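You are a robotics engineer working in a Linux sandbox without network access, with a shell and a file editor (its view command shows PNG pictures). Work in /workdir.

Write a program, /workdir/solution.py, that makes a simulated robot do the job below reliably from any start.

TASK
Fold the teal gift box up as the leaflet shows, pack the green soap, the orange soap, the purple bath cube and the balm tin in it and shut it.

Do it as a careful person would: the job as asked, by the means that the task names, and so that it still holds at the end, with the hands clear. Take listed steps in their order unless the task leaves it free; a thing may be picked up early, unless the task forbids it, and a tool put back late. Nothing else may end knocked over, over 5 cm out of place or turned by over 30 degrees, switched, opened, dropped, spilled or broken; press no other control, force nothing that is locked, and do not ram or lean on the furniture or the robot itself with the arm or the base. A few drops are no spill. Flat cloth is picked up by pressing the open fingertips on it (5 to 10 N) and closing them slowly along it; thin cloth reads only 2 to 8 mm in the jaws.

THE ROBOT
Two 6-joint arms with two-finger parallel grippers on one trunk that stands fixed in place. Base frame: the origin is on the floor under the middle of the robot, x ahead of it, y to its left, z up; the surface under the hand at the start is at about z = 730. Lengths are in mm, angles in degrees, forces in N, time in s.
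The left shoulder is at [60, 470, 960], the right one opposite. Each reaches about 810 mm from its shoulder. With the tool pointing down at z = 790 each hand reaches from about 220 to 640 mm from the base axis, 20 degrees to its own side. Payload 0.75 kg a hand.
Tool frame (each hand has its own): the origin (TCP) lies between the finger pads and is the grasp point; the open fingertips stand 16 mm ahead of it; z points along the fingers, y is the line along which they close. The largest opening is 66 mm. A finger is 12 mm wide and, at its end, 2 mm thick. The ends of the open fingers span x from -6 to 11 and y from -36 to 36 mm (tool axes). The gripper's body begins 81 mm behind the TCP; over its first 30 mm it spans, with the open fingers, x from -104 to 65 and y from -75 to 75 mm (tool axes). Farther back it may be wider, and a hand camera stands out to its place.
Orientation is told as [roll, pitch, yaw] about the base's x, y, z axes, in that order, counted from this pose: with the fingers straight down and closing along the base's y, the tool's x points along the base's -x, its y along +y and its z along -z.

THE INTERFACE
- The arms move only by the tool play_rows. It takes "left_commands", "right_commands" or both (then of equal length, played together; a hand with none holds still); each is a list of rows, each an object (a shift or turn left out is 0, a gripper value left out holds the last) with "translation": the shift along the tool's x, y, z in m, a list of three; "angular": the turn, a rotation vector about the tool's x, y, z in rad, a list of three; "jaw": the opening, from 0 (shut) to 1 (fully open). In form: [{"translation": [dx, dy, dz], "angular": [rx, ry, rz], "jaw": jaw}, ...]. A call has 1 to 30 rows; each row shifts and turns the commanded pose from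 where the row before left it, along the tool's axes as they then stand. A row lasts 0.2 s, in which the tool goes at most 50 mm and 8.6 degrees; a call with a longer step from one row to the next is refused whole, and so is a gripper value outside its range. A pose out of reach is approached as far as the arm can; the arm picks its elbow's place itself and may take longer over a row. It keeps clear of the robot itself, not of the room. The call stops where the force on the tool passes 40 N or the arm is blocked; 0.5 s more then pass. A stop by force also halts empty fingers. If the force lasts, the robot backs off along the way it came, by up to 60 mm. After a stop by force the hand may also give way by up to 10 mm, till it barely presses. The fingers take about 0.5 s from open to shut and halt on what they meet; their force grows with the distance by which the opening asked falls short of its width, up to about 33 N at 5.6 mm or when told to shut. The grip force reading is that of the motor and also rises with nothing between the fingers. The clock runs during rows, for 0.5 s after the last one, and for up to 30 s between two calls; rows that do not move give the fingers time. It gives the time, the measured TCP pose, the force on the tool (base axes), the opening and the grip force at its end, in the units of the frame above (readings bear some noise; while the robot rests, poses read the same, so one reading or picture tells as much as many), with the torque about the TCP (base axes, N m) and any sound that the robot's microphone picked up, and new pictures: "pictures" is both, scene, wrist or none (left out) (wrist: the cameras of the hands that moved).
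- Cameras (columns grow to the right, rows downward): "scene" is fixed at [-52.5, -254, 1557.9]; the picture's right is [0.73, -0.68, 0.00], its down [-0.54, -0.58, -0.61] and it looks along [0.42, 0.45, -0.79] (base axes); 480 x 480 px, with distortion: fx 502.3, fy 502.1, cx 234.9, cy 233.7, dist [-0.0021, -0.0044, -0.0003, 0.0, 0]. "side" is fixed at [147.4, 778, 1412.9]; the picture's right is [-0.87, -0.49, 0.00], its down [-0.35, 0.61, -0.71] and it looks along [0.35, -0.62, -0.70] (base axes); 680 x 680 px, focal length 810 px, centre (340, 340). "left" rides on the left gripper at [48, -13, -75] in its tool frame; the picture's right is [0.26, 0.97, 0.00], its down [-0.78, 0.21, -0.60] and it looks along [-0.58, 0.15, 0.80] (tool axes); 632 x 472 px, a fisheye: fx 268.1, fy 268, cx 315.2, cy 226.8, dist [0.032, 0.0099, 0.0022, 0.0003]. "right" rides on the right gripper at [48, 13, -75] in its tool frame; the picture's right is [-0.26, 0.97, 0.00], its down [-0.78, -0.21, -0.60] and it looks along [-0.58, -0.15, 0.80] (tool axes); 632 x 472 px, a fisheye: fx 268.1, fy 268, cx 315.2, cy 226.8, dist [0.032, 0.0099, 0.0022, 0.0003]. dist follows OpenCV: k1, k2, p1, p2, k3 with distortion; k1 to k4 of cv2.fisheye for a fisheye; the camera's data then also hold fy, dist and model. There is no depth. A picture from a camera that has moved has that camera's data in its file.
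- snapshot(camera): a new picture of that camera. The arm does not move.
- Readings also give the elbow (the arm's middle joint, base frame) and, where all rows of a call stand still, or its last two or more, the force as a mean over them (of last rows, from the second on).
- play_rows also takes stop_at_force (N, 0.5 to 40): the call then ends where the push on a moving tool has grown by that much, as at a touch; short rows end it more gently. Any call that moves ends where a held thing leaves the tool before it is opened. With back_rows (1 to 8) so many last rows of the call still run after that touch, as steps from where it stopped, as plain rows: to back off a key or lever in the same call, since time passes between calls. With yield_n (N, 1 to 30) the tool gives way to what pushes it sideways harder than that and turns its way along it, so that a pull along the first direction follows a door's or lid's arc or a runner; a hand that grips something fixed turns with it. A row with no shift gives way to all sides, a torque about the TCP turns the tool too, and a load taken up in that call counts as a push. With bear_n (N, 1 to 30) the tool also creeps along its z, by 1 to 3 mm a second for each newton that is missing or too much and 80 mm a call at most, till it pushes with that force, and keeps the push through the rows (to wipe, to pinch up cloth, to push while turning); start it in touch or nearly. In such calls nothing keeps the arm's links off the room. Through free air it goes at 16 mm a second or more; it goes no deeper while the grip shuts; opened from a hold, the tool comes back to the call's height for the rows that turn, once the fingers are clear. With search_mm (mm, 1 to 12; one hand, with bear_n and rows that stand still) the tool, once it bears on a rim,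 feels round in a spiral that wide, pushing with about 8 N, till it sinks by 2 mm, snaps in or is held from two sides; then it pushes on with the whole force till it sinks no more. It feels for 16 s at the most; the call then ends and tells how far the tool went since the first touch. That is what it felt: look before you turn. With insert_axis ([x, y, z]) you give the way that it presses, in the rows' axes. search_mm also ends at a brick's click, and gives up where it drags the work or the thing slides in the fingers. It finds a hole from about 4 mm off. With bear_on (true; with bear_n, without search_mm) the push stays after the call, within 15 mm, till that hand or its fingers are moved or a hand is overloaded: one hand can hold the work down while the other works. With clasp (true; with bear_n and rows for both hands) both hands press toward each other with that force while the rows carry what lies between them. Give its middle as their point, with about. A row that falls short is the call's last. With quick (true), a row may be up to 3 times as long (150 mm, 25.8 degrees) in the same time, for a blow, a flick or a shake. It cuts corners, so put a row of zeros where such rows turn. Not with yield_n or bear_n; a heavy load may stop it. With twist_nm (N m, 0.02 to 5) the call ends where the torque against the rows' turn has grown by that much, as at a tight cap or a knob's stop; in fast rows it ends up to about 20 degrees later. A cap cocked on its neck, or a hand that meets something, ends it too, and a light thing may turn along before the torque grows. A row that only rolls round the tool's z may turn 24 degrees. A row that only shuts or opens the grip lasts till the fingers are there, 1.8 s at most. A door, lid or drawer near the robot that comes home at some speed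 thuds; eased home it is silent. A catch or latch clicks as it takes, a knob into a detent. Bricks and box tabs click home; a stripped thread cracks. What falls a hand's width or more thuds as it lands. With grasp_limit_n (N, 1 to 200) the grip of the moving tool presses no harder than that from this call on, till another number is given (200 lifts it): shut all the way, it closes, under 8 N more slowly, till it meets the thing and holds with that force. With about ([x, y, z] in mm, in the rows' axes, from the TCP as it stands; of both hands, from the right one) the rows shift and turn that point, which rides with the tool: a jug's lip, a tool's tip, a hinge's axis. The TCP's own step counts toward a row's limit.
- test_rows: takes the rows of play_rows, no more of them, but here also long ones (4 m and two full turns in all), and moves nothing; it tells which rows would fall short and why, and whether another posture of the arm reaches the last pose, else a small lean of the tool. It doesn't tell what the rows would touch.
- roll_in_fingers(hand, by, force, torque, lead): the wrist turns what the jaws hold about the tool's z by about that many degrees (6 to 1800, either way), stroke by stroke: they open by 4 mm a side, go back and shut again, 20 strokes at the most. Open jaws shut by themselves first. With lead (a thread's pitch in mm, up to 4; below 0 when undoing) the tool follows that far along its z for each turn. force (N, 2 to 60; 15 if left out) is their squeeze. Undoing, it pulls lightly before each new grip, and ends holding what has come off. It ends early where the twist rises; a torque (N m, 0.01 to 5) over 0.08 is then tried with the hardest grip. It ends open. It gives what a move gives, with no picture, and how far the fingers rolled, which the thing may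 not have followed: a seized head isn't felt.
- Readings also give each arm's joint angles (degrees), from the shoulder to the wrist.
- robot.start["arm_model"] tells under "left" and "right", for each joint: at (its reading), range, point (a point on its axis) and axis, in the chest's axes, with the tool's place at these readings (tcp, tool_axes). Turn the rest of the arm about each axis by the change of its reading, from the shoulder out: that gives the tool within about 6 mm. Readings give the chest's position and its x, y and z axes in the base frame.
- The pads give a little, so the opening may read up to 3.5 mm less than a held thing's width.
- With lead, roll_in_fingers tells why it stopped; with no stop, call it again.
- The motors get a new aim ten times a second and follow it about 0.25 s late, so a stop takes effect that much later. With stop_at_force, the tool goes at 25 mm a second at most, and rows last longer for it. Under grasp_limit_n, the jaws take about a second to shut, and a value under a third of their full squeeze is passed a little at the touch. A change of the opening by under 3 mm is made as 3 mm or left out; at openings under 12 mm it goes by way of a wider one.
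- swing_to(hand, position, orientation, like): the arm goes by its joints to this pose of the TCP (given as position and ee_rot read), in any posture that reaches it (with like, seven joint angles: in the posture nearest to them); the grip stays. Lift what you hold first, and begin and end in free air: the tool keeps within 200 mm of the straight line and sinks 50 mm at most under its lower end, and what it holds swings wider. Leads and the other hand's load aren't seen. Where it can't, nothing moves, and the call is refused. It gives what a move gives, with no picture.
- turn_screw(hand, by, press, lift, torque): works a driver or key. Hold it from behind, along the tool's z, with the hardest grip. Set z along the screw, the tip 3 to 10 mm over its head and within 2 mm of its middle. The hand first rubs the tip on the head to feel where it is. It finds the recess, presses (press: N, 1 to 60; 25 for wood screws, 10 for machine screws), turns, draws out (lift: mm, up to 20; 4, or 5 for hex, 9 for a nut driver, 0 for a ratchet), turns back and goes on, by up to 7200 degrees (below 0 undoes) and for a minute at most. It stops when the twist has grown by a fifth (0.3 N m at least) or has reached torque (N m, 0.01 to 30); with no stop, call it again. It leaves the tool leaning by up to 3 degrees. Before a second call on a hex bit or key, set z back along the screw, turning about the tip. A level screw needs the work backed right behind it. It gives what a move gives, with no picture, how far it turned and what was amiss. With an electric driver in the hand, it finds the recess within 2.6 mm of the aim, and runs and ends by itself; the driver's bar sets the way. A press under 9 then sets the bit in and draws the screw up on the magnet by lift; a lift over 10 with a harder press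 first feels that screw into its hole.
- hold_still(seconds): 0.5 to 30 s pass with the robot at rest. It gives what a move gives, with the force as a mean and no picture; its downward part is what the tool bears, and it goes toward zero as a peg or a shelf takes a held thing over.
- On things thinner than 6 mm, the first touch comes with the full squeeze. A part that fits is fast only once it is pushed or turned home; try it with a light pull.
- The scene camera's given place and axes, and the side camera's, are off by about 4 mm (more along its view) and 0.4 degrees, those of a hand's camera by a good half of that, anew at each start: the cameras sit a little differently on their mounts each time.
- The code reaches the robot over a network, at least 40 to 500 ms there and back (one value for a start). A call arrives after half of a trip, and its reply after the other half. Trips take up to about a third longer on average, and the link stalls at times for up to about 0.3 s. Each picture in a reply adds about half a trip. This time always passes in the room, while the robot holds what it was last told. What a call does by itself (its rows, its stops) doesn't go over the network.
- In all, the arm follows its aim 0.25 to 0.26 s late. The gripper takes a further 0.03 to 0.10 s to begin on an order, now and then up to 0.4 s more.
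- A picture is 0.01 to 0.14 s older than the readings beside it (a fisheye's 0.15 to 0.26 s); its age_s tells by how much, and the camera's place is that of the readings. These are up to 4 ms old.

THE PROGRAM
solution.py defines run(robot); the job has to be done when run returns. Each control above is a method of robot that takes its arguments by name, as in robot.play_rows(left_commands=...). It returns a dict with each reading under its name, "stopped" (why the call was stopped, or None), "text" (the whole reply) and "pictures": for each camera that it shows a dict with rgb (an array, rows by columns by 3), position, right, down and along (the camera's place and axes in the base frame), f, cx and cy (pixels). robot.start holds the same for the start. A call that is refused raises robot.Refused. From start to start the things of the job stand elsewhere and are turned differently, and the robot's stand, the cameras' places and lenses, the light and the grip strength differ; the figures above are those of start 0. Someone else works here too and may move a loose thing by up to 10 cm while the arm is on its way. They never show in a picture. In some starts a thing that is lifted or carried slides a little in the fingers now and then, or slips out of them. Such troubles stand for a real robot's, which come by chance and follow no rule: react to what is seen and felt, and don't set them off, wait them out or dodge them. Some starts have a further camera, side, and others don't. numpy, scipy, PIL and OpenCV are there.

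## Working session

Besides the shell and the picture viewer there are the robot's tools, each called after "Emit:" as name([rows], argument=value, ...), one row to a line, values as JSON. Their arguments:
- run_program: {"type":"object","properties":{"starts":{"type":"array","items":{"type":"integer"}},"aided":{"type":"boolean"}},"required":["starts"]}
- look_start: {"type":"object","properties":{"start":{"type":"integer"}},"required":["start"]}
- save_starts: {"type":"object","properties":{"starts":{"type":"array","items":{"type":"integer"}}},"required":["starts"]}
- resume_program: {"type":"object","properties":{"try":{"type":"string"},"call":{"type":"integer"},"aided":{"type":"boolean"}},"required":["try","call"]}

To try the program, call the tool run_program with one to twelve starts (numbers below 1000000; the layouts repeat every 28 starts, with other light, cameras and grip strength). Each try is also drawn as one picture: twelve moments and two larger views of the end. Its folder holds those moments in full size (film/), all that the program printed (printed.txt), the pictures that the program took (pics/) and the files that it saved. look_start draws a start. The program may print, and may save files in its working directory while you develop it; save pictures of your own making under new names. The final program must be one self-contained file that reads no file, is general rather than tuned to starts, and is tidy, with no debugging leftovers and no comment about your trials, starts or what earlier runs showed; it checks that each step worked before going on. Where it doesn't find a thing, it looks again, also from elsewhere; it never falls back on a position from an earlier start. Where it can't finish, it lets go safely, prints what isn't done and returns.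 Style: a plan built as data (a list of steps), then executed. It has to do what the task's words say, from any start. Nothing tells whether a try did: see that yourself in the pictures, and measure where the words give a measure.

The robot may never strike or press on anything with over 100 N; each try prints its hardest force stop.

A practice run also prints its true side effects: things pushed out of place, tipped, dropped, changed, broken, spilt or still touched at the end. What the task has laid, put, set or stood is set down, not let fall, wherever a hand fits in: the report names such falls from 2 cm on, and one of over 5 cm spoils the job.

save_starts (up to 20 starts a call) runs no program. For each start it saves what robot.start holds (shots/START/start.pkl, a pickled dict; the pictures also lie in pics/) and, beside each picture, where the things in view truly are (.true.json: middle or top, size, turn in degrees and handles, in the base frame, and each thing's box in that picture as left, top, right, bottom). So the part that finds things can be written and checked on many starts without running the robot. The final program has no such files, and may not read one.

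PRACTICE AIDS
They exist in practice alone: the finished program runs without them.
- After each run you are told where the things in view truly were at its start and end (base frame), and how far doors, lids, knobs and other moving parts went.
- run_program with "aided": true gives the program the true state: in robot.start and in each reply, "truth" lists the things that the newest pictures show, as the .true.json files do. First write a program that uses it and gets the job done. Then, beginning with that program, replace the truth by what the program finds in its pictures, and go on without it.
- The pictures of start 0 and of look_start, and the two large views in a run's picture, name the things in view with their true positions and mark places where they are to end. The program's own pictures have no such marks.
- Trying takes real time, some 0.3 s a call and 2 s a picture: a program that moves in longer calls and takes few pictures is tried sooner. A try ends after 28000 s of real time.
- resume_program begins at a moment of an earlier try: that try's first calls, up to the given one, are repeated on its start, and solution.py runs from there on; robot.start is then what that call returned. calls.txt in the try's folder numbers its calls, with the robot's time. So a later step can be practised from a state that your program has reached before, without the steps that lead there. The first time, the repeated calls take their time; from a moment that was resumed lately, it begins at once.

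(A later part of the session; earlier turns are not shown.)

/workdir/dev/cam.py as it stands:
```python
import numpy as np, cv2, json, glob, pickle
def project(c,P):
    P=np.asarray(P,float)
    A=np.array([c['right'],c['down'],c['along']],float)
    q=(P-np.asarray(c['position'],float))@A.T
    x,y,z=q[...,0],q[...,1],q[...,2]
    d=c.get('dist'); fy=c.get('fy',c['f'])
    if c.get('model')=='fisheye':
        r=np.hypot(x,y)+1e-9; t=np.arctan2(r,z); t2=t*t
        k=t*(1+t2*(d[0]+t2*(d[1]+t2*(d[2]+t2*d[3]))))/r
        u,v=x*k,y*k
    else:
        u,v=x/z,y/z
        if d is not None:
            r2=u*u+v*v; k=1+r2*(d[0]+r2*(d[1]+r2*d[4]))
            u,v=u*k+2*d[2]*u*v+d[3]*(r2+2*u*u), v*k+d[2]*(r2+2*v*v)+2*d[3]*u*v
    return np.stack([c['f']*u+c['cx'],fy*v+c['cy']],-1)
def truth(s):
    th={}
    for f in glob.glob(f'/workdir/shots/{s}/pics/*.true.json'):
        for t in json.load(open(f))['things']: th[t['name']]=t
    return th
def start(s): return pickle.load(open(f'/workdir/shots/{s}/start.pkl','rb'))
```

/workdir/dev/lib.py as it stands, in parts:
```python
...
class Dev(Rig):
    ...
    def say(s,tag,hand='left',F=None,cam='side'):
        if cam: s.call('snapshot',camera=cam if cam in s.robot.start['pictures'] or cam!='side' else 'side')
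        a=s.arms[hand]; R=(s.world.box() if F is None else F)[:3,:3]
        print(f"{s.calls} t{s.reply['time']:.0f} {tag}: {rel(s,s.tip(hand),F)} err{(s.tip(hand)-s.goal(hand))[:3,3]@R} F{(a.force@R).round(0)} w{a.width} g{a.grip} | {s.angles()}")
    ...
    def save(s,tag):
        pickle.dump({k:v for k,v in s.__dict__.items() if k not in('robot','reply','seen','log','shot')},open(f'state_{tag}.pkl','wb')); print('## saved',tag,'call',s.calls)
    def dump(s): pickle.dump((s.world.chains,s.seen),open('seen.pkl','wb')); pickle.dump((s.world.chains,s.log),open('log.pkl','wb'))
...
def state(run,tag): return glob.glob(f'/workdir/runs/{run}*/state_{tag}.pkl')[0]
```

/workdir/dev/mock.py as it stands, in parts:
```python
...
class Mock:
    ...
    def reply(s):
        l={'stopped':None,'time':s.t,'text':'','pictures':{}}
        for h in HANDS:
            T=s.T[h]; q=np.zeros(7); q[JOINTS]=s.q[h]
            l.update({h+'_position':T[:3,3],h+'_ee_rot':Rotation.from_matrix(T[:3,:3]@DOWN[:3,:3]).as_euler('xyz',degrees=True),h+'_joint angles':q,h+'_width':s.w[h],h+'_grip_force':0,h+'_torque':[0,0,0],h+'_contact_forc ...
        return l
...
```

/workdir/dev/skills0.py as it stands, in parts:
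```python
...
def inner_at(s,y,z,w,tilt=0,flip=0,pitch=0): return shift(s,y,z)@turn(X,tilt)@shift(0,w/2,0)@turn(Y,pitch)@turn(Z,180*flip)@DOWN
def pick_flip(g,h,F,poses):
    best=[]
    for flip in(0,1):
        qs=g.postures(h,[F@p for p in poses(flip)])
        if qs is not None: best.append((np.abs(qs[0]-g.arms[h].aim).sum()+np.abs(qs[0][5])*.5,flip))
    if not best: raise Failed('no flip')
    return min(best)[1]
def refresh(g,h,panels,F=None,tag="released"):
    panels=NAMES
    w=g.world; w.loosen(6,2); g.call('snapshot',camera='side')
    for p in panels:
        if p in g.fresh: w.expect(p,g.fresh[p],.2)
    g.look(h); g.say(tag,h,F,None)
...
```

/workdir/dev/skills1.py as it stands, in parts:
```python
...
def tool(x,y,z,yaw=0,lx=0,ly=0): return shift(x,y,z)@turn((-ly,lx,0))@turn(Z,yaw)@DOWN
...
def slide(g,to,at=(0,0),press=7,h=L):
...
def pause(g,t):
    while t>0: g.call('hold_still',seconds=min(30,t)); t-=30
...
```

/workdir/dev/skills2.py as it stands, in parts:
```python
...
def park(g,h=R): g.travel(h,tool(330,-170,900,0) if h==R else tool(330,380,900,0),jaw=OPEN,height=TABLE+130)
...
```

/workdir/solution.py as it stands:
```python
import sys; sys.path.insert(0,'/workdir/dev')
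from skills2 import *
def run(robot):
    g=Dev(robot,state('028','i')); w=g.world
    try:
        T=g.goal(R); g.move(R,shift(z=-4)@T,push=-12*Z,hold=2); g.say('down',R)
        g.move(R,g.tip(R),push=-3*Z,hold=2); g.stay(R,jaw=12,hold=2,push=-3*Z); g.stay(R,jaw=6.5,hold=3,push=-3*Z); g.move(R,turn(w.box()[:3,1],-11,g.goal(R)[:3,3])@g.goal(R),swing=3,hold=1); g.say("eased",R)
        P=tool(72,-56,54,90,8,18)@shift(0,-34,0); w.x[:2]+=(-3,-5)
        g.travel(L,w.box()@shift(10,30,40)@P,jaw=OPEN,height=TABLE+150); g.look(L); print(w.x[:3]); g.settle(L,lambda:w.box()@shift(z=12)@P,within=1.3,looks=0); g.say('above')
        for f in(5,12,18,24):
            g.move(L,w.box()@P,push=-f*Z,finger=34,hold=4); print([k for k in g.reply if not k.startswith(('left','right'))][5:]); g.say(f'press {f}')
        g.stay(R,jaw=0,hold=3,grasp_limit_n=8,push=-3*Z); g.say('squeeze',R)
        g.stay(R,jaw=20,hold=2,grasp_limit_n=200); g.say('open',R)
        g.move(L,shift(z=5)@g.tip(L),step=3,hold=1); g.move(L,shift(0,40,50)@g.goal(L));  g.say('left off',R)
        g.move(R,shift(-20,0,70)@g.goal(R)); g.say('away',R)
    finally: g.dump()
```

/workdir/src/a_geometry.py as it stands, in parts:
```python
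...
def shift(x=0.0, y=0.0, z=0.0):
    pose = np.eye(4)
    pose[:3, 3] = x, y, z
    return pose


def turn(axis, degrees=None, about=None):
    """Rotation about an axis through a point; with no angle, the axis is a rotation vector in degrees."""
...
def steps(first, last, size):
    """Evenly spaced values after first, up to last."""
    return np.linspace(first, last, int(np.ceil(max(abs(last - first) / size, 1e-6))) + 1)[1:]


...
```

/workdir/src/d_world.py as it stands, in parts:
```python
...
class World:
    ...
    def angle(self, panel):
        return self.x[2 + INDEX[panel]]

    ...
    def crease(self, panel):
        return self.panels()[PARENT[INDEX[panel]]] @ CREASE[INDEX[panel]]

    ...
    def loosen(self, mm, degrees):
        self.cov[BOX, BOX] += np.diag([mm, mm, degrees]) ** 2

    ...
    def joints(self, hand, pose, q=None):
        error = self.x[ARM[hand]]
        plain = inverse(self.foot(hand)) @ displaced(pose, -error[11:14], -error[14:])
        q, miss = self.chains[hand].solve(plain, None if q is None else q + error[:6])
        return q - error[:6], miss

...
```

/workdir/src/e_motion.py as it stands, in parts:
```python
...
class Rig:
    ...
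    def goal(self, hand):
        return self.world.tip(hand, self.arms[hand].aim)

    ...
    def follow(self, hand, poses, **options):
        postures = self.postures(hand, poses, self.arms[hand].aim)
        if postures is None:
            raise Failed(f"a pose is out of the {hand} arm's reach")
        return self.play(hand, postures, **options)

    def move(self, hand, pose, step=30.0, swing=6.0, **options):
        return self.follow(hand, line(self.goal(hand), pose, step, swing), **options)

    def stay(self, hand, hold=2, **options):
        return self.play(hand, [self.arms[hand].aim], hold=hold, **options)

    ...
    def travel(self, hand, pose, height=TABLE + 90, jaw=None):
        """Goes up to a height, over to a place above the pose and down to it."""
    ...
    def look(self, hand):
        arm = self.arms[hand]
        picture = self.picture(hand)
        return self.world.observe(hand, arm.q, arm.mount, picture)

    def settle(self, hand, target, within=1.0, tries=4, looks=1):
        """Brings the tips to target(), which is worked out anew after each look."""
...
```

View /tmp/m0.png

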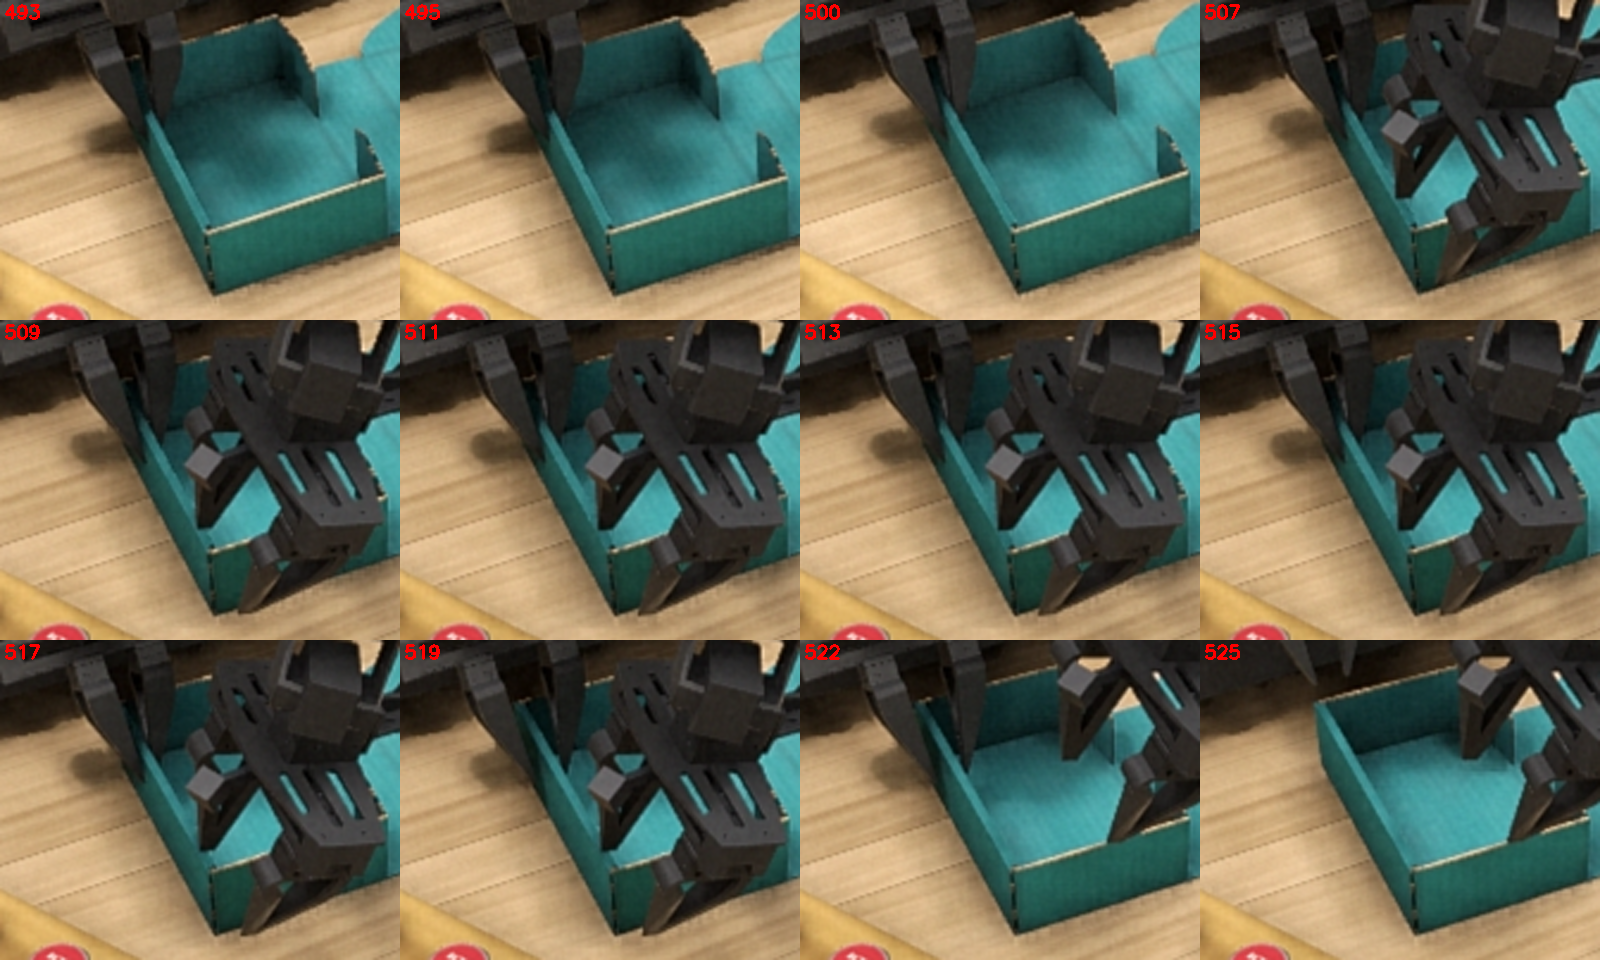

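```bash
cd /workdir; grep -h -A1 -E " (flat|upright|opened):" runs/01*/printed.txt runs/02[0-2]*/printed.txt | sed -e 's/err\[[^]]*\]//' | cut -c1-190 | head -30; echo; grep -h -E "rolled [0-9]" runs/01[3-9]*/printed.txt runs/02[0-5]*/printed.txt | sed -e 's/err\[[^]]*\]//' | cut -c1-170 | head -40; cat runs/019_start19/solution.py
```

```text
88 t136 opened: [  1.7 -35.   16.4] [42.6 -0.4 -0.3]  F[1. 3. 5.] w18.1 g0.9 | rs=137 box 406 263 731 y-3 t0
90 t138 upright: [ -0.7 -43.9  17.9] [ 0.4 -0.3 -0.3]  F[-4. -8.  7.] w27.4 g0.7 | rs=142 rfe=-3 rbe=-3 box 403 266 731 y-3 t0
92 t140 flat: [ -0.3 -44.5  13.8] [ 0.9 -0.3  0.3]  F[-1.  5. 13.] w30.7 g0.4 | rs=146 rfe=-10 rbe=-10 box 403 266 731 y-3 t0
  look 96 left 20 [397.4 260.5  -5. ] ([388.0, 271.0, 731.0], -6.0, 0)
--
143 t208 opened: [ -3.4 -28.6  17.8] [ -43.9   -0.1 -179.9]  F[ 4. 10.  5.] w17.8 g0.6 | rs=82 ls=136 box 396 266 731 y-6 t0
145 t210 upright: [ -3.6 -41.6  17.1] [  -0.4   -0.2 -179.7]  F[-4. -7. -5.] w26.3 g0.0 | rs=82 ls=73 lfe=-1 lbe=-1 box 443 270 731 y1 t0
147 t212 flat: [ -1.5 -43.6   5.4] [ -0.7  -0.  179.9]  F[3. 7. 4.] w26.3 g0.3 | rs=82 ls=73 lfe=-1 lbe=-1 box 443 270 731 y1 t0
  look 151 left 10 [394.6 262.8  -5. ] ([444.0, 270.0, 731.0], 1.0, 0)
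--
336 t492 opened: [-25.6 -67.2  45.3] [35.1  2.   0.7]  F[ -7. -21.   1.] w31.4 g0.1 | rs=71 ls=65 rfe=118 lfe=112 rbe=69 lbe=70 fw=100 wt=2 iw=22 box 335 226 731 y-4 t0
338 t494 over: [-26.3 -46.3  52.9] [36.4  1.7  0.6]  F[ -7. -22.   4.] w31.8 g0.1 | rs=66 ls=65 rfe=136 lfe=135 rbe=69 lbe=70 fw=112 wt=3 iw=23 box 336 226 731 y-4 t0

20 t26 rolled 10.0: [ 0.7 28.9  6.3] [ 9.2 -0.7  0.3]  F[ 5. 12. -3.] w51.8 g0.1 | rs=1 box([382.0, 224.0, 731.0], -8.0, 0)
22 t27 rolled 20.0: [ 0.  27.6 10.9] [19.3 -0.5  0.1]  F[ 5. 10. -4.] w51.8 g0.1 | rs=1 box([383.0, 224.0, 731.0], -8.0, 0)
24 t29 rolled 40: [-1.4 20.5 19.1] [38.9 -0.6  0.4]  F[ 4.  8. -6.] w51.8 g0.0 | rs=1 box([382.0, 225.0, 731.0], -8.0, 0)
41 t45 rolled 10.0: [ 2.6 30.4  6.2] [ 9.6 -0.2 -0. ]  F[ 4. 12.  1.] w53.6 g4.0 | rs=12 box([381.0, 225.0, 731.0], -8.0, 0)
43 t47 rolled 20.0: [ 2.7 28.  10.6] [19.4 -0.  -0.5]  F[ 4. 11. -1.] w51.4 g0.0 | rs=3 box([380.0, 225.0, 731.0], -8.0, 0)
45 t49 rolled 40: [ 3.5 21.5 18.7] [39.  -0.6 -0. ]  F[ 3.  6. -3.] w51.8 g0.2 | rs=3 box([379.0, 225.0, 731.0], -9.0, 0)
62 t63 rolled 10.0: [ 1.8 29.1  7.8] [13.1 -0.2 -0.3]  F[ 4. 11. -2.] w52.2 g0.0 | rs=3 box([378.0, 225.0, 731.0], -9.0, 0)
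64 t65 rolled 20.0: [ 1.2 27.1 12.2] [22.5 -0.2 -0. ]  F[ 5. 11. -4.] w52.2 g0.1 | rs=3 box([378.0, 225.0, 731.0], -9.0, 0)
66 t67 rolled 40: [ 2.3 21.  21.1] [43.2 -0.4  0.3]  F[1. 3. 3.] w52.5 g0.0 | rs=3 box([378.0, 225.0, 731.0], -9.0, 0)
82 t81 rolled 10.0: [ 1.3 28.6  7.1] [12.9 -0.2  0.2]  F[ 5. 11. -2.] w52.2 g0.0 | rs=3 box([380.0, 225.0, 731.0], -9.0, 0)
84 t82 rolled 20.0: [ 1.1 27.  12. ] [22.7 -0.3  0.1]  F[ 3. 10. -2.] w52.2 g0.2 | rs=3 box([380.0, 225.0, 731.0], -9.0, 0)
86 t84 rolled 40: [ 0.8 20.9 20.1] [42.7 -0.2  0.5]  F[0. 1. 6.] w52.2 g0.0 | rs=3 box([379.0, 225.0, 731.0], -9.0, 0)
99 t104 rolled 40: [-4.5 18.6 18.3] [ -39.8   -1.2 -179.7]  F[ 2.  4. 14.] w50.0 g0.0 | rs=3 ls=1 llw=1 box([381.0, 223.0, 733.0], -9.0, 1)
114 t125 rolled 40: [-2.7 16.4 20.1] [-42.6  -0.2 179.9]  F[1. 2. 8.] w49.6 g0.1 | rs=3 ls=17 llw=1 box([391.0, 222.0, 731.0], -7.0, 0)
129 t141 rolled 40: [-4.3 15.3 19.9] [-42.6  -1.1 179.8]  F[4. 7. 7.] w50.3 g0.0 | rs=3 ls=22 llw=1 box([397.0, 220.0, 731.0], -7.0, 0)
144 t162 rolled 40: [-1.3 13.8 18.9] [-42.8  -0.  179.8]  F[ 6.  7. 13.] w47.7 g5.4 | rs=3 ls=60 llw=1 box([405.0, 219.0, 731.0], -6.0, 0)
20 t30 rolled 10.0: [-0.2 23.1  5.3] [ 8.  0. -0.]  F[ 6. 11. 10.] w55.1 g9.4 | rs=11 box 378 225 731 y-8 t0
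22 t31 rolled 20.0: [-1.4 21.3 10. ] [17.7 -0.1  0.8]  F[ 6. 13.  9.] w54.0 g6.0 | rs=20 box 377 225 731 y-7 t0
24 t33 rolled 40: [-2.4 15.3 17.3] [37.3 -1.3  1.3]  F[1. 6. 8.] w50.0 g0.2 | rs=10 box 377 224 731 y-7 t0
42 t56 rolled 10.0: [ 0.2 21.1  7. ] [12.5 -0.4  0. ]  F[ 4. 11. 12.] w52.9 g5.7 | rs=20 box 373 228 731 y-7 t0
44 t58 rolled 20.0: [-0.8 17.9 11.5] [22.  -0.6  0.4]  F[ 5. 12. 10.] w52.2 g4.4 | rs=29 box 371 228 731 y-7 t0
46 t60 rolled 40: [-1.8 12.  19. ] [41.1 -1.2  0.5]  F[-2.  6. 23.] w51.4 g5.8 | rs=48 box 369 227 731 y-6 t0
62 t82 rolled 10.0: [ 0.1 21.3  6.9] [12.4 -0.3  0.5]  F[ 3.  9. 10.] w50.0 g5.7 | rs=26 box 362 229 731 y-7 t0
64 t83 rolled 20.0: [-0.3 18.7 11. ] [21.9 -0.3  0.6]  F[ 4. 12.  9.] w49.6 g4.1 | rs=36 box 361 229 731 y-7 t0
66 t85 rolled 40: [-1.2 12.1 18.7] [41.  -1.4  1. ]  F[-3.  4. 22.] w49.6 g3.4 | rs=55 box 359 227 731 y-5 t0
100 t120 rolled 40: [-2.2 27.1 65.2] [  1.8  -0.2 179.6]  F[0. 1. 4.] w52.2 g0.1 | rs=57 ls=1 lfe=1 fw=1 box 342 237 731 y-9 t0
116 t134 rolled 40: [-4.2 27.5 66.7] [  1.5  -0.5 179.6]  F[-2. -1.  4.] w52.2 g0.0 | rs=57 ls=1 lfe=1 fw=1 box 342 237 731 y-9 t0
132 t148 rolled 40: [-5.9 30.4 70. ] [   1.3   -0.4 -179.7]  F[-1. -1.  4.] w52.2 g0.0 | rs=57 ls=1 lfe=1 fw=1 box 342 237 731 y-9 t0
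51 t88 rolled 13.0: [-0.7 21.4  7.6] [10.9  0.2 -0.1]  F[ 2. 10. 12.] w61.4 g6.9 | rs=15 box 418 264 731 y-3 t0
53 t90 rolled 26.0: [-1.3 18.9 13.9] [23.7 -0.   0.3]  F[ 2. 11.  9.] w59.9 g5.4 | rs=30 box 418 264 731 y-3 t0
55 t92 rolled 52: [-2.3  7.5 17.8] [47.9 -1.3  0.7]  F[-1.  6. 16.] w42.2 g0.1 | rs=10 box 419 263 731 y-3 t0
70 t115 rolled 42: [-2.7  8.5 21.3] [42.6 -1.3  0.7]  F[-2.  7. 24.] w56.6 g6.9 | rs=57 box 414 263 731 y-3 t0
107 t157 rolled 10.5: [-0.5 22.6  6.2] [ -8.7  -0.1 179.6]  F[ 2.  0. 21.] w45.5 g1.2 | rs=82 box 387 271 731 y-6 t0
109 t159 rolled 21.0: [-0.5 21.1  9.6] [-19.   -0.1 179.7]  F[ 3.  3. 20.] w41.8 g0.0 | rs=82 box 387 271 731 y-6 t0
111 t161 rolled 42: [-1.  16.4 15.4] [-39.5  -0.  179.7]  F[ 2.  6. 21.] w40.0 g0.1 | rs=82 box 387 271 731 y-6 t0
126 t184 rolled 42: [-0.7 14.9 21.2] [ -39.7   -0.2 -179.4]  F[ 7. 10. 33.] w58.5 g7.3 | rs=82 ls=48 box 395 269 731 y-6 t0
275 t411 rolled 50: [ 2.8  8.7 17.2] [-46.6  -0.5 179.2]  F[-3.  1. 16.] w40.7 g0.0 | rs=83 ls=74 rfe=69 lfe=68 rbe=69 lbe=70 iw=3 box 387 245 731 y-2 t0
290 t434 rolled 50: [ 0.1  9.8 23.7] [ -49.2   -0.6 -180. ]  F[-5.  2. 24.] w56.2 g5.1 | rs=83 ls=74 rfe=69 lfe=68 rbe=69 lbe=70 wt=9 iw=52 box 386 247 731 y-1 t0
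317 t522 rolled 50: [ 2.2  6.2 16.4] [-46.4  -0.4 179.7]  F[-2. -2. 19.] w39.6 g0.0 | rs=83 ls=84 rfe=86 lfe=87 rbe=87 lbe=87 iw=3 (llw=1) box 392 233 731 y-4 t0
332 t545 rolled 50: [ 0.5 11.  23.4] [ -47.9   -0.7 -179.8]  F[-3.  5. 24.] w54.8 g5.7 | rs=83 ls=84 rfe=86 lfe=87 rbe=87 lbe=87 wt=9 iw=50 (llw=1) box 392 232 731 y-4 t0
import sys; sys.path.insert(0,'/workdir/dev')
from skills1 import *
def run(robot):
    g=Dev(robot,state('018','l2')); w=g.world
    try:
        recalibrate(g); w=g.world
        slide(g,(385,240))
        g.travel(L,w.box()@tool(0,100,170,90))
        for p in(tool(0,-260,170,90,-10,-20),tool(-60,-250,120,45,-10,-25),tool(-40,-220,100,0,-15,-25)):
            g.travel(R,w.box()@p,height=TABLE+150); g.loud=True; g.look(R)
        g.loud=False
        hold(g,R,tool(-55,-160,.75,0,-12,-30)); g.save('c')
        ear(g,'right back ear',trace=True); ear(g,'right front ear',trace=True); ear(g,'left back ear'); ear(g,'left front ear',trace=True)
        g.travel(L,w.box()@tool(0,60,150,-90),jaw=OPEN); refresh(g,L,[])
        let_go(g,R); g.travel(R,tool(330,-170,900,0),jaw=OPEN); g.save('d')
    finally: g.dump()
```

```bash
cd /workdir; cat > dev/skills3.py <<'E'
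from hull import *
sin=lambda a:np.sin(np.radians(a)); cos=lambda a:np.cos(np.radians(a))
def click(g):
    w=g.world
    g.stay(R,jaw=12,hold=1); g.move(R,turn(w.box()[:3,1],-11,g.goal(R)[:3,3])@g.goal(R),swing=3); g.stay(R,jaw=0,hold=4,grasp_limit_n=5,push=-1*Z); g.say('eased',R)
    P=tool(72,-56,54,90,8,18)@shift(0,-34,0); w.loosen(4,2)
    g.travel(L,w.box()@shift(10,30,40)@P,jaw=OPEN,height=TABLE+150); g.look(L); print(w.x[:3]); g.settle(L,lambda:w.box()@shift(z=12)@P,within=1.3,looks=0); g.say('above')
    for f in(8,14,20,25):
        g.move(L,w.box()@P,push=-f*Z,finger=34,hold=4); heard=g.reply.get('heard'); g.say(f'press {f}')
        if heard: break
    g.stay(R,jaw=24,hold=1,grasp_limit_n=200)
    g.move(L,shift(z=5)@g.tip(L),step=3); g.move(L,shift(0,40,50)@g.goal(L)); g.move(R,shift(0,-10,70)@g.goal(R)); g.say('away',R)
def fold(g,panel,A,s=0,press=18,h=L,wait=5,trace=True,rmax=50):
    w=g.world; th=w.angle(panel); Ln=LENGTH[panel]; crease=lambda:w.crease(panel)
    ye=Ln*cos(min(th,90)); ze=Ln*sin(th); flat=ze<2
    D=min(OPEN-ye-(4.5 if flat else 6),10 if flat else 44 if A>165 else 30); op=D+ye+(4.5 if flat else 6)
    tilt=-1.5 if flat else min(2.5,-1.5+(ze-2)*.6)
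    rs=np.arange(15,rmax+.1,1.); roll=rs[np.abs(90+rs+np.degrees(np.arcsin(np.minimum(1,D*cos(rs)/Ln)))-A).argmin()]
    e=max(ze-op*sin(tilt),1); slides=(e+D*sin(roll))/Ln>.6
    if not slides: roll=rmax
    flip=pick_flip(g,h,crease(),lambda f:[inner_at(s,-D,0,op,a,f) for a in(0,roll/2,roll)]); sg=1 if flip else -1
    g.travel(h,crease()@inner_at(s,-D,ze+25,op,tilt,flip),jaw=op,height=TABLE+70); g.look(h)
    ok=g.settle(h,lambda:crease()@inner_at(s,-D,6,op,tilt,flip),within=1.3); F=crease()
    P=lambda wd,r:F@inner_at(s,-D,.75,wd,r,flip)
    pu=dict(push=(0,0,-14 if flat else -press),finger=0 if flat else sg*op/2)
    g.move(h,P(op,tilt),step=2,hold=1,**pu)
    gap=lambda r:max(np.sqrt(max(Ln**2-(e+D*sin(r))**2,0))+D*cos(r),D/cos(roll)+5)
    if flat: g.stay(h,jaw=ye+D-4,hold=0,grasp_limit_n=18,**pu); g.say('squeezed',h,F,None)
    rs=[tilt]+list(steps(tilt,roll,4)); ws=[gap(r) for r in rs]
    g.follow(h,[P(x,r) for x,r in zip(ws,rs)],jaw=[x-(12 if ze<15 else 3) for x in ws],push=(0,0,-22 if flat else -press),finger=sg*ws[-1]/2,grasp_limit_n=8); g.say(f'rolled {roll} D{D:.0f} want w{ws[-1]:.0f}',h,F)
    x=ws[-1]
    if slides:
        a=90+roll+np.degrees(np.arcsin(min(1,D*cos(roll)/Ln))); end=D*sin(180-a)/sin(180-a+roll)+1.5; ws=list(steps(x,end,4)); x=end
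        g.follow(h,[P(x,roll) for x in ws],jaw=ws[:-1]+[0],push=(0,0,-12),finger=sg*end/2,grasp_limit_n=10,hold=2); g.say(f'closed want a{a:.0f} w{end:.0f}',h,F); pause(g,wait)
    ws=list(steps(x,OPEN,14))
    g.follow(h,[F@shift(z=3*k/len(ws))@inner_at(s,-D,.75,x,roll-10*k/len(ws),flip) for k,x in enumerate(ws,1)],jaw=ws,grasp_limit_n=200)
    g.move(h,F@inner_at(s,-D-5,Ln+20,OPEN,roll/2,flip)); refresh(g,h,[panel],F)
E
cat > solution.py <<'E'
import sys; sys.path.insert(0,'/workdir/dev')
from skills3 import *
def run(robot):
    g=Dev(robot,state('028','i')); w=g.world
    try:
        click(g); park(g); g.travel(L,w.box()@tool(0,60,170,90),jaw=OPEN); refresh(g,L,[]); slide(g,(405,185)); g.save('j')
        for p,A in(('right lid wing',155),('left lid wing',155),('lid flap',175)):
            for k in range(4):
                fold(g,p,A)
                if w.angle(p)>80: break
        g.save('k')
    finally: g.dump()
E
python3 dev/mock.py 19 runs/028_start19/state_i.pkl 2>&1| tail -4 | cut -c1-150
```

```text
    ~~~~~~~~^^^^^^^^^^^^^^^^^^^^^^^^^^^^^^^^^^^^^^^^^^^^^^^^^^^^^^^^^^^^^^^^^^^^^^^^^^^^^^^^^^^^^^^^^^^^^^^^^^^^^^^^^^^^^^^^^^^^^^^^^^^^^^^^^^^^^^^^^^
  File "/workdir/src/e_motion.py", line 125, in follow
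    raise Failed(f"a pose is out of the {hand} arm's reach")
lib.Failed: a pose is out of the left arm's reach
```

```bash
cd /workdir; python3 dev/mock.py 19 runs/028_start19/state_i.pkl 2>&1| tail -22 | cut -c1-150; cat > /tmp/t.py <<'E'
import sys; sys.path.insert(0,'/workdir/dev')
from skills3 import *
d=pickle.load(open(state('028','i'),'rb')); w=d['world']
for pos in((405,185),(405,240),(430,150)):
  w.x[:3]=*pos,-3
  for p in('right lid wing','left lid wing','lid flap','right side','left side','inner wall'):
    print(pos,p,[[ (lambda q,m:round(q[4]) if m<.5 else None)(*w.joints(L,w.crease(p)@inner_at(0,-10,0,56,r,0,l))) for r in(0,20,35,50)] for l in(-20,0,20)])
E
python3 /tmp/t.py
```

```text
442 t13 press 8: [ 99.  -49.9  35. ] [ 9.2 16.4 90.8] err[ -6.7   6.9 -14.3] F[0. 0. 0.] w66.0 g0.0 | (rs=89) (ls=89) (rfe=90) (lfe=90) (rbe=84) (lbe=
444 t15 press 14: [ 96.4 -46.   26.7] [ 9.6 15.5 90.5] err[ -9.3  10.7 -22.6] F[0. 0. 0.] w66.0 g0.0 | (rs=89) (ls=89) (rfe=90) (lfe=90) (rbe=84) (lbe
446 t16 press 20: [ 93.7 -42.1  18.5] [10.  14.6 90.2] err[-12.   14.7 -30.9] F[0. 0. 0.] w66.0 g0.0 | (rs=89) (ls=89) (rfe=90) (lfe=90) (rbe=84) (lbe
448 t18 press 25: [ 91.3 -38.7  11.7] [10.4 13.9 89.9] err[-14.4  18.  -37.6] F[0. 0. 0.] w66.0 g0.0 | (rs=89) (ls=89) (rfe=90) (lfe=90) (rbe=84) (lbe
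453 t25 away: [-24.9 -67.7 107.3] [  3.8 -30.6  -0.7] err[-0.9 -0.4 13.1] F[0. 0. 0.] w24.0 g0.0 | (rs=89) (ls=89) (rfe=90) (lfe=90) (rbe=84) (lbe=87)
457 t30 released: [ -1.1  61.5 180.9] [-1.3  0.8 89.9] err[-1.2  1.5 10.9] F[0. 0. 0.] w66.0 g0.0 | (rs=89) (ls=89) (rfe=90) (lfe=90) (rbe=84) (lbe=87
slide (405, 185) [409.1 185.7  -5.7] (rs=89) (ls=89) (rfe=90) (lfe=90) (rbe=84) (lbe=87) (fw=90) (wt=54) (iw=126) (bw=-2) (lid=-1) (llw=1) box 333 151
## saved j call 464
472 t51 squeezed: [ -1.1   9.5 -15.9] [-3.7  0.1  0.1] err[ -1.1 -11.3 -15.9] F[0. 0. 0.] w53.198713477904136 g0.0 | (rs=89) (ls=89) (rfe=90) (lfe=90)
Traceback (most recent call last):
  File "/workdir/dev/mock.py", line 39, in <module>
    runpy.run_path('/workdir/solution.py')['run'](m)
    ~~~~~~~~~~~~~~~~~~~~~~~~~~~~~~~~~~~~~~~~~~~~~^^^
  File "/workdir/solution.py", line 9, in run
    fold(g,p,A)
    ~~~~^^^^^^^
  File "/workdir/dev/skills3.py", line 30, in fold
    g.follow(h,[P(x,r) for x,r in zip(ws,rs)],jaw=[x-(12 if ze<15 else 3) for x in ws],push=(0,0,-22 if flat else -press),finger=sg*ws[-1]/2,grasp_lim
    ~~~~~~~~^^^^^^^^^^^^^^^^^^^^^^^^^^^^^^^^^^^^^^^^^^^^^^^^^^^^^^^^^^^^^^^^^^^^^^^^^^^^^^^^^^^^^^^^^^^^^^^^^^^^^^^^^^^^^^^^^^^^^^^^^^^^^^^^^^^^^^^^^^
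  File "/workdir/src/e_motion.py", line 125, in follow
    raise Failed(f"a pose is out of the {hand} arm's reach")
lib.Failed: a pose is out of the left arm's reach
(405, 185) right lid wing [[50, 25, 21, 39], [49, 19, 10, 34], [60, 39, 34, 43]]
(405, 185) left lid wing [[38, 58, 75, 91], [22, 50, 69, 87], [26, 50, 67, 84]]
(405, 185) lid flap [[4, 27, 44, 60], [34, 45, 58, 71], [62, 69, 78, 89]]
(405, 185) right side [[49, 19, -5, -28], [62, 35, 25, 33], [84, 60, 52, 53]]
(405, 185) left side [[57, 75, 90, 107], [34, 58, 76, 93], [20, 47, 65, 82]]
(405, 185) inner wall [[68, 62, 67, 76], [38, 36, 48, 64], [12, 19, 41, 62]]
(405, 240) right lid wing [[52, 28, 25, 41], [48, 17, -9, -35], [55, 34, 30, 42]]
(405, 240) left lid wing [[33, 55, 71, 88], [21, 49, 68, 86], [29, 52, 69, 85]]
(405, 240) lid flap [[3, 22, 40, 56], [34, 41, 53, 66], [62, 66, 73, 83]]
(405, 240) right side [[47, 19, -10, -32], [56, 29, 19, 33], [74, 53, 46, 49]]
(405, 240) left side [[51, 69, 84, 100], [29, 54, 72, 90], [21, 46, 64, 81]]
(405, 240) inner wall [[65, 63, 69, 79], [36, 39, 51, 67], [7, 25, 47, 67]]
(430, 150) right lid wing [[52, 25, 17, 34], [55, 24, 11, 30], [67, 44, 37, 43]]
(430, 150) left lid wing [[43, 64, 81, 98], [27, 54, 74, 92], [27, 52, 70, 87]]
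(430, 150) lid flap [[8, 30, 47, 63], [38, 50, 63, 77], [67, 75, 84, 95]]
(430, 150) right side [[55, 24, 1, -23], [72, 42, 29, 33], [None, 69, 58, 56]]
(430, 150) left side [[64, 82, 99, 118], [40, 63, 82, 101], [24, 50, 69, 86]]
(430, 150) inner wall [[76, 66, 68, 76], [45, 37, 46, 61], [18, 15, 36, 56]]
```

```bash
cd /workdir; ls; ls src dev runs; wc -l src/*.py dev/*.py; cat solution.py
```

```text
dev
geo.py
pics
runs
shots
solution.py
src
start0
summ.py
dev:
__pycache__
base.py
calib.py
cam.py
hull.py
kin.py
lib.py
mock.py
model.py
rig.py
sheet.py
skills0.py
skills1.py
skills2.py
skills3.py
t1.py
t2.py
t3.py
tops.py

runs:
003_start0
004_start0
005_start24
006_start24
007_start24
008_start24
009_start24
010_start24
011_start23
012_start19
013_start19
014_start19
015_start19
016_start19
017_start19
018_start19
019_start19
020_start19
021_start19
022_start19
023_start19
024_start19
025_start19
026_start19
027_start19
028_start19
029_start19
030_start19
031_start19
032_start19
033_start19

src:
a_geometry.py
b_blank.py
c_picture.py
d_world.py
e_motion.py
  138 src/a_geometry.py
   93 src/b_blank.py
   94 src/c_picture.py
  133 src/d_world.py
  184 src/e_motion.py
   37 dev/base.py
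   33 dev/calib.py
   23 dev/cam.py
   30 dev/hull.py
   32 dev/kin.py
   57 dev/lib.py
   39 dev/mock.py
  148 dev/model.py
  133 dev/rig.py
   17 dev/sheet.py
   84 dev/skills0.py
   87 dev/skills1.py
   62 dev/skills2.py
   37 dev/skills3.py
   11 dev/t1.py
   26 dev/t2.py
    9 dev/t3.py
   19 dev/tops.py
 1526 total
import sys; sys.path.insert(0,'/workdir/dev')
from skills3 import *
def run(robot):
    g=Dev(robot,state('028','i')); w=g.world
    try:
        click(g); park(g); g.travel(L,w.box()@tool(0,60,170,90),jaw=OPEN); refresh(g,L,[]); slide(g,(405,185)); g.save('j')
        for p,A in(('right lid wing',155),('left lid wing',155),('lid flap',175)):
            for k in range(4):
                fold(g,p,A)
                if w.angle(p)>80: break
        g.save('k')
    finally: g.dump()
```

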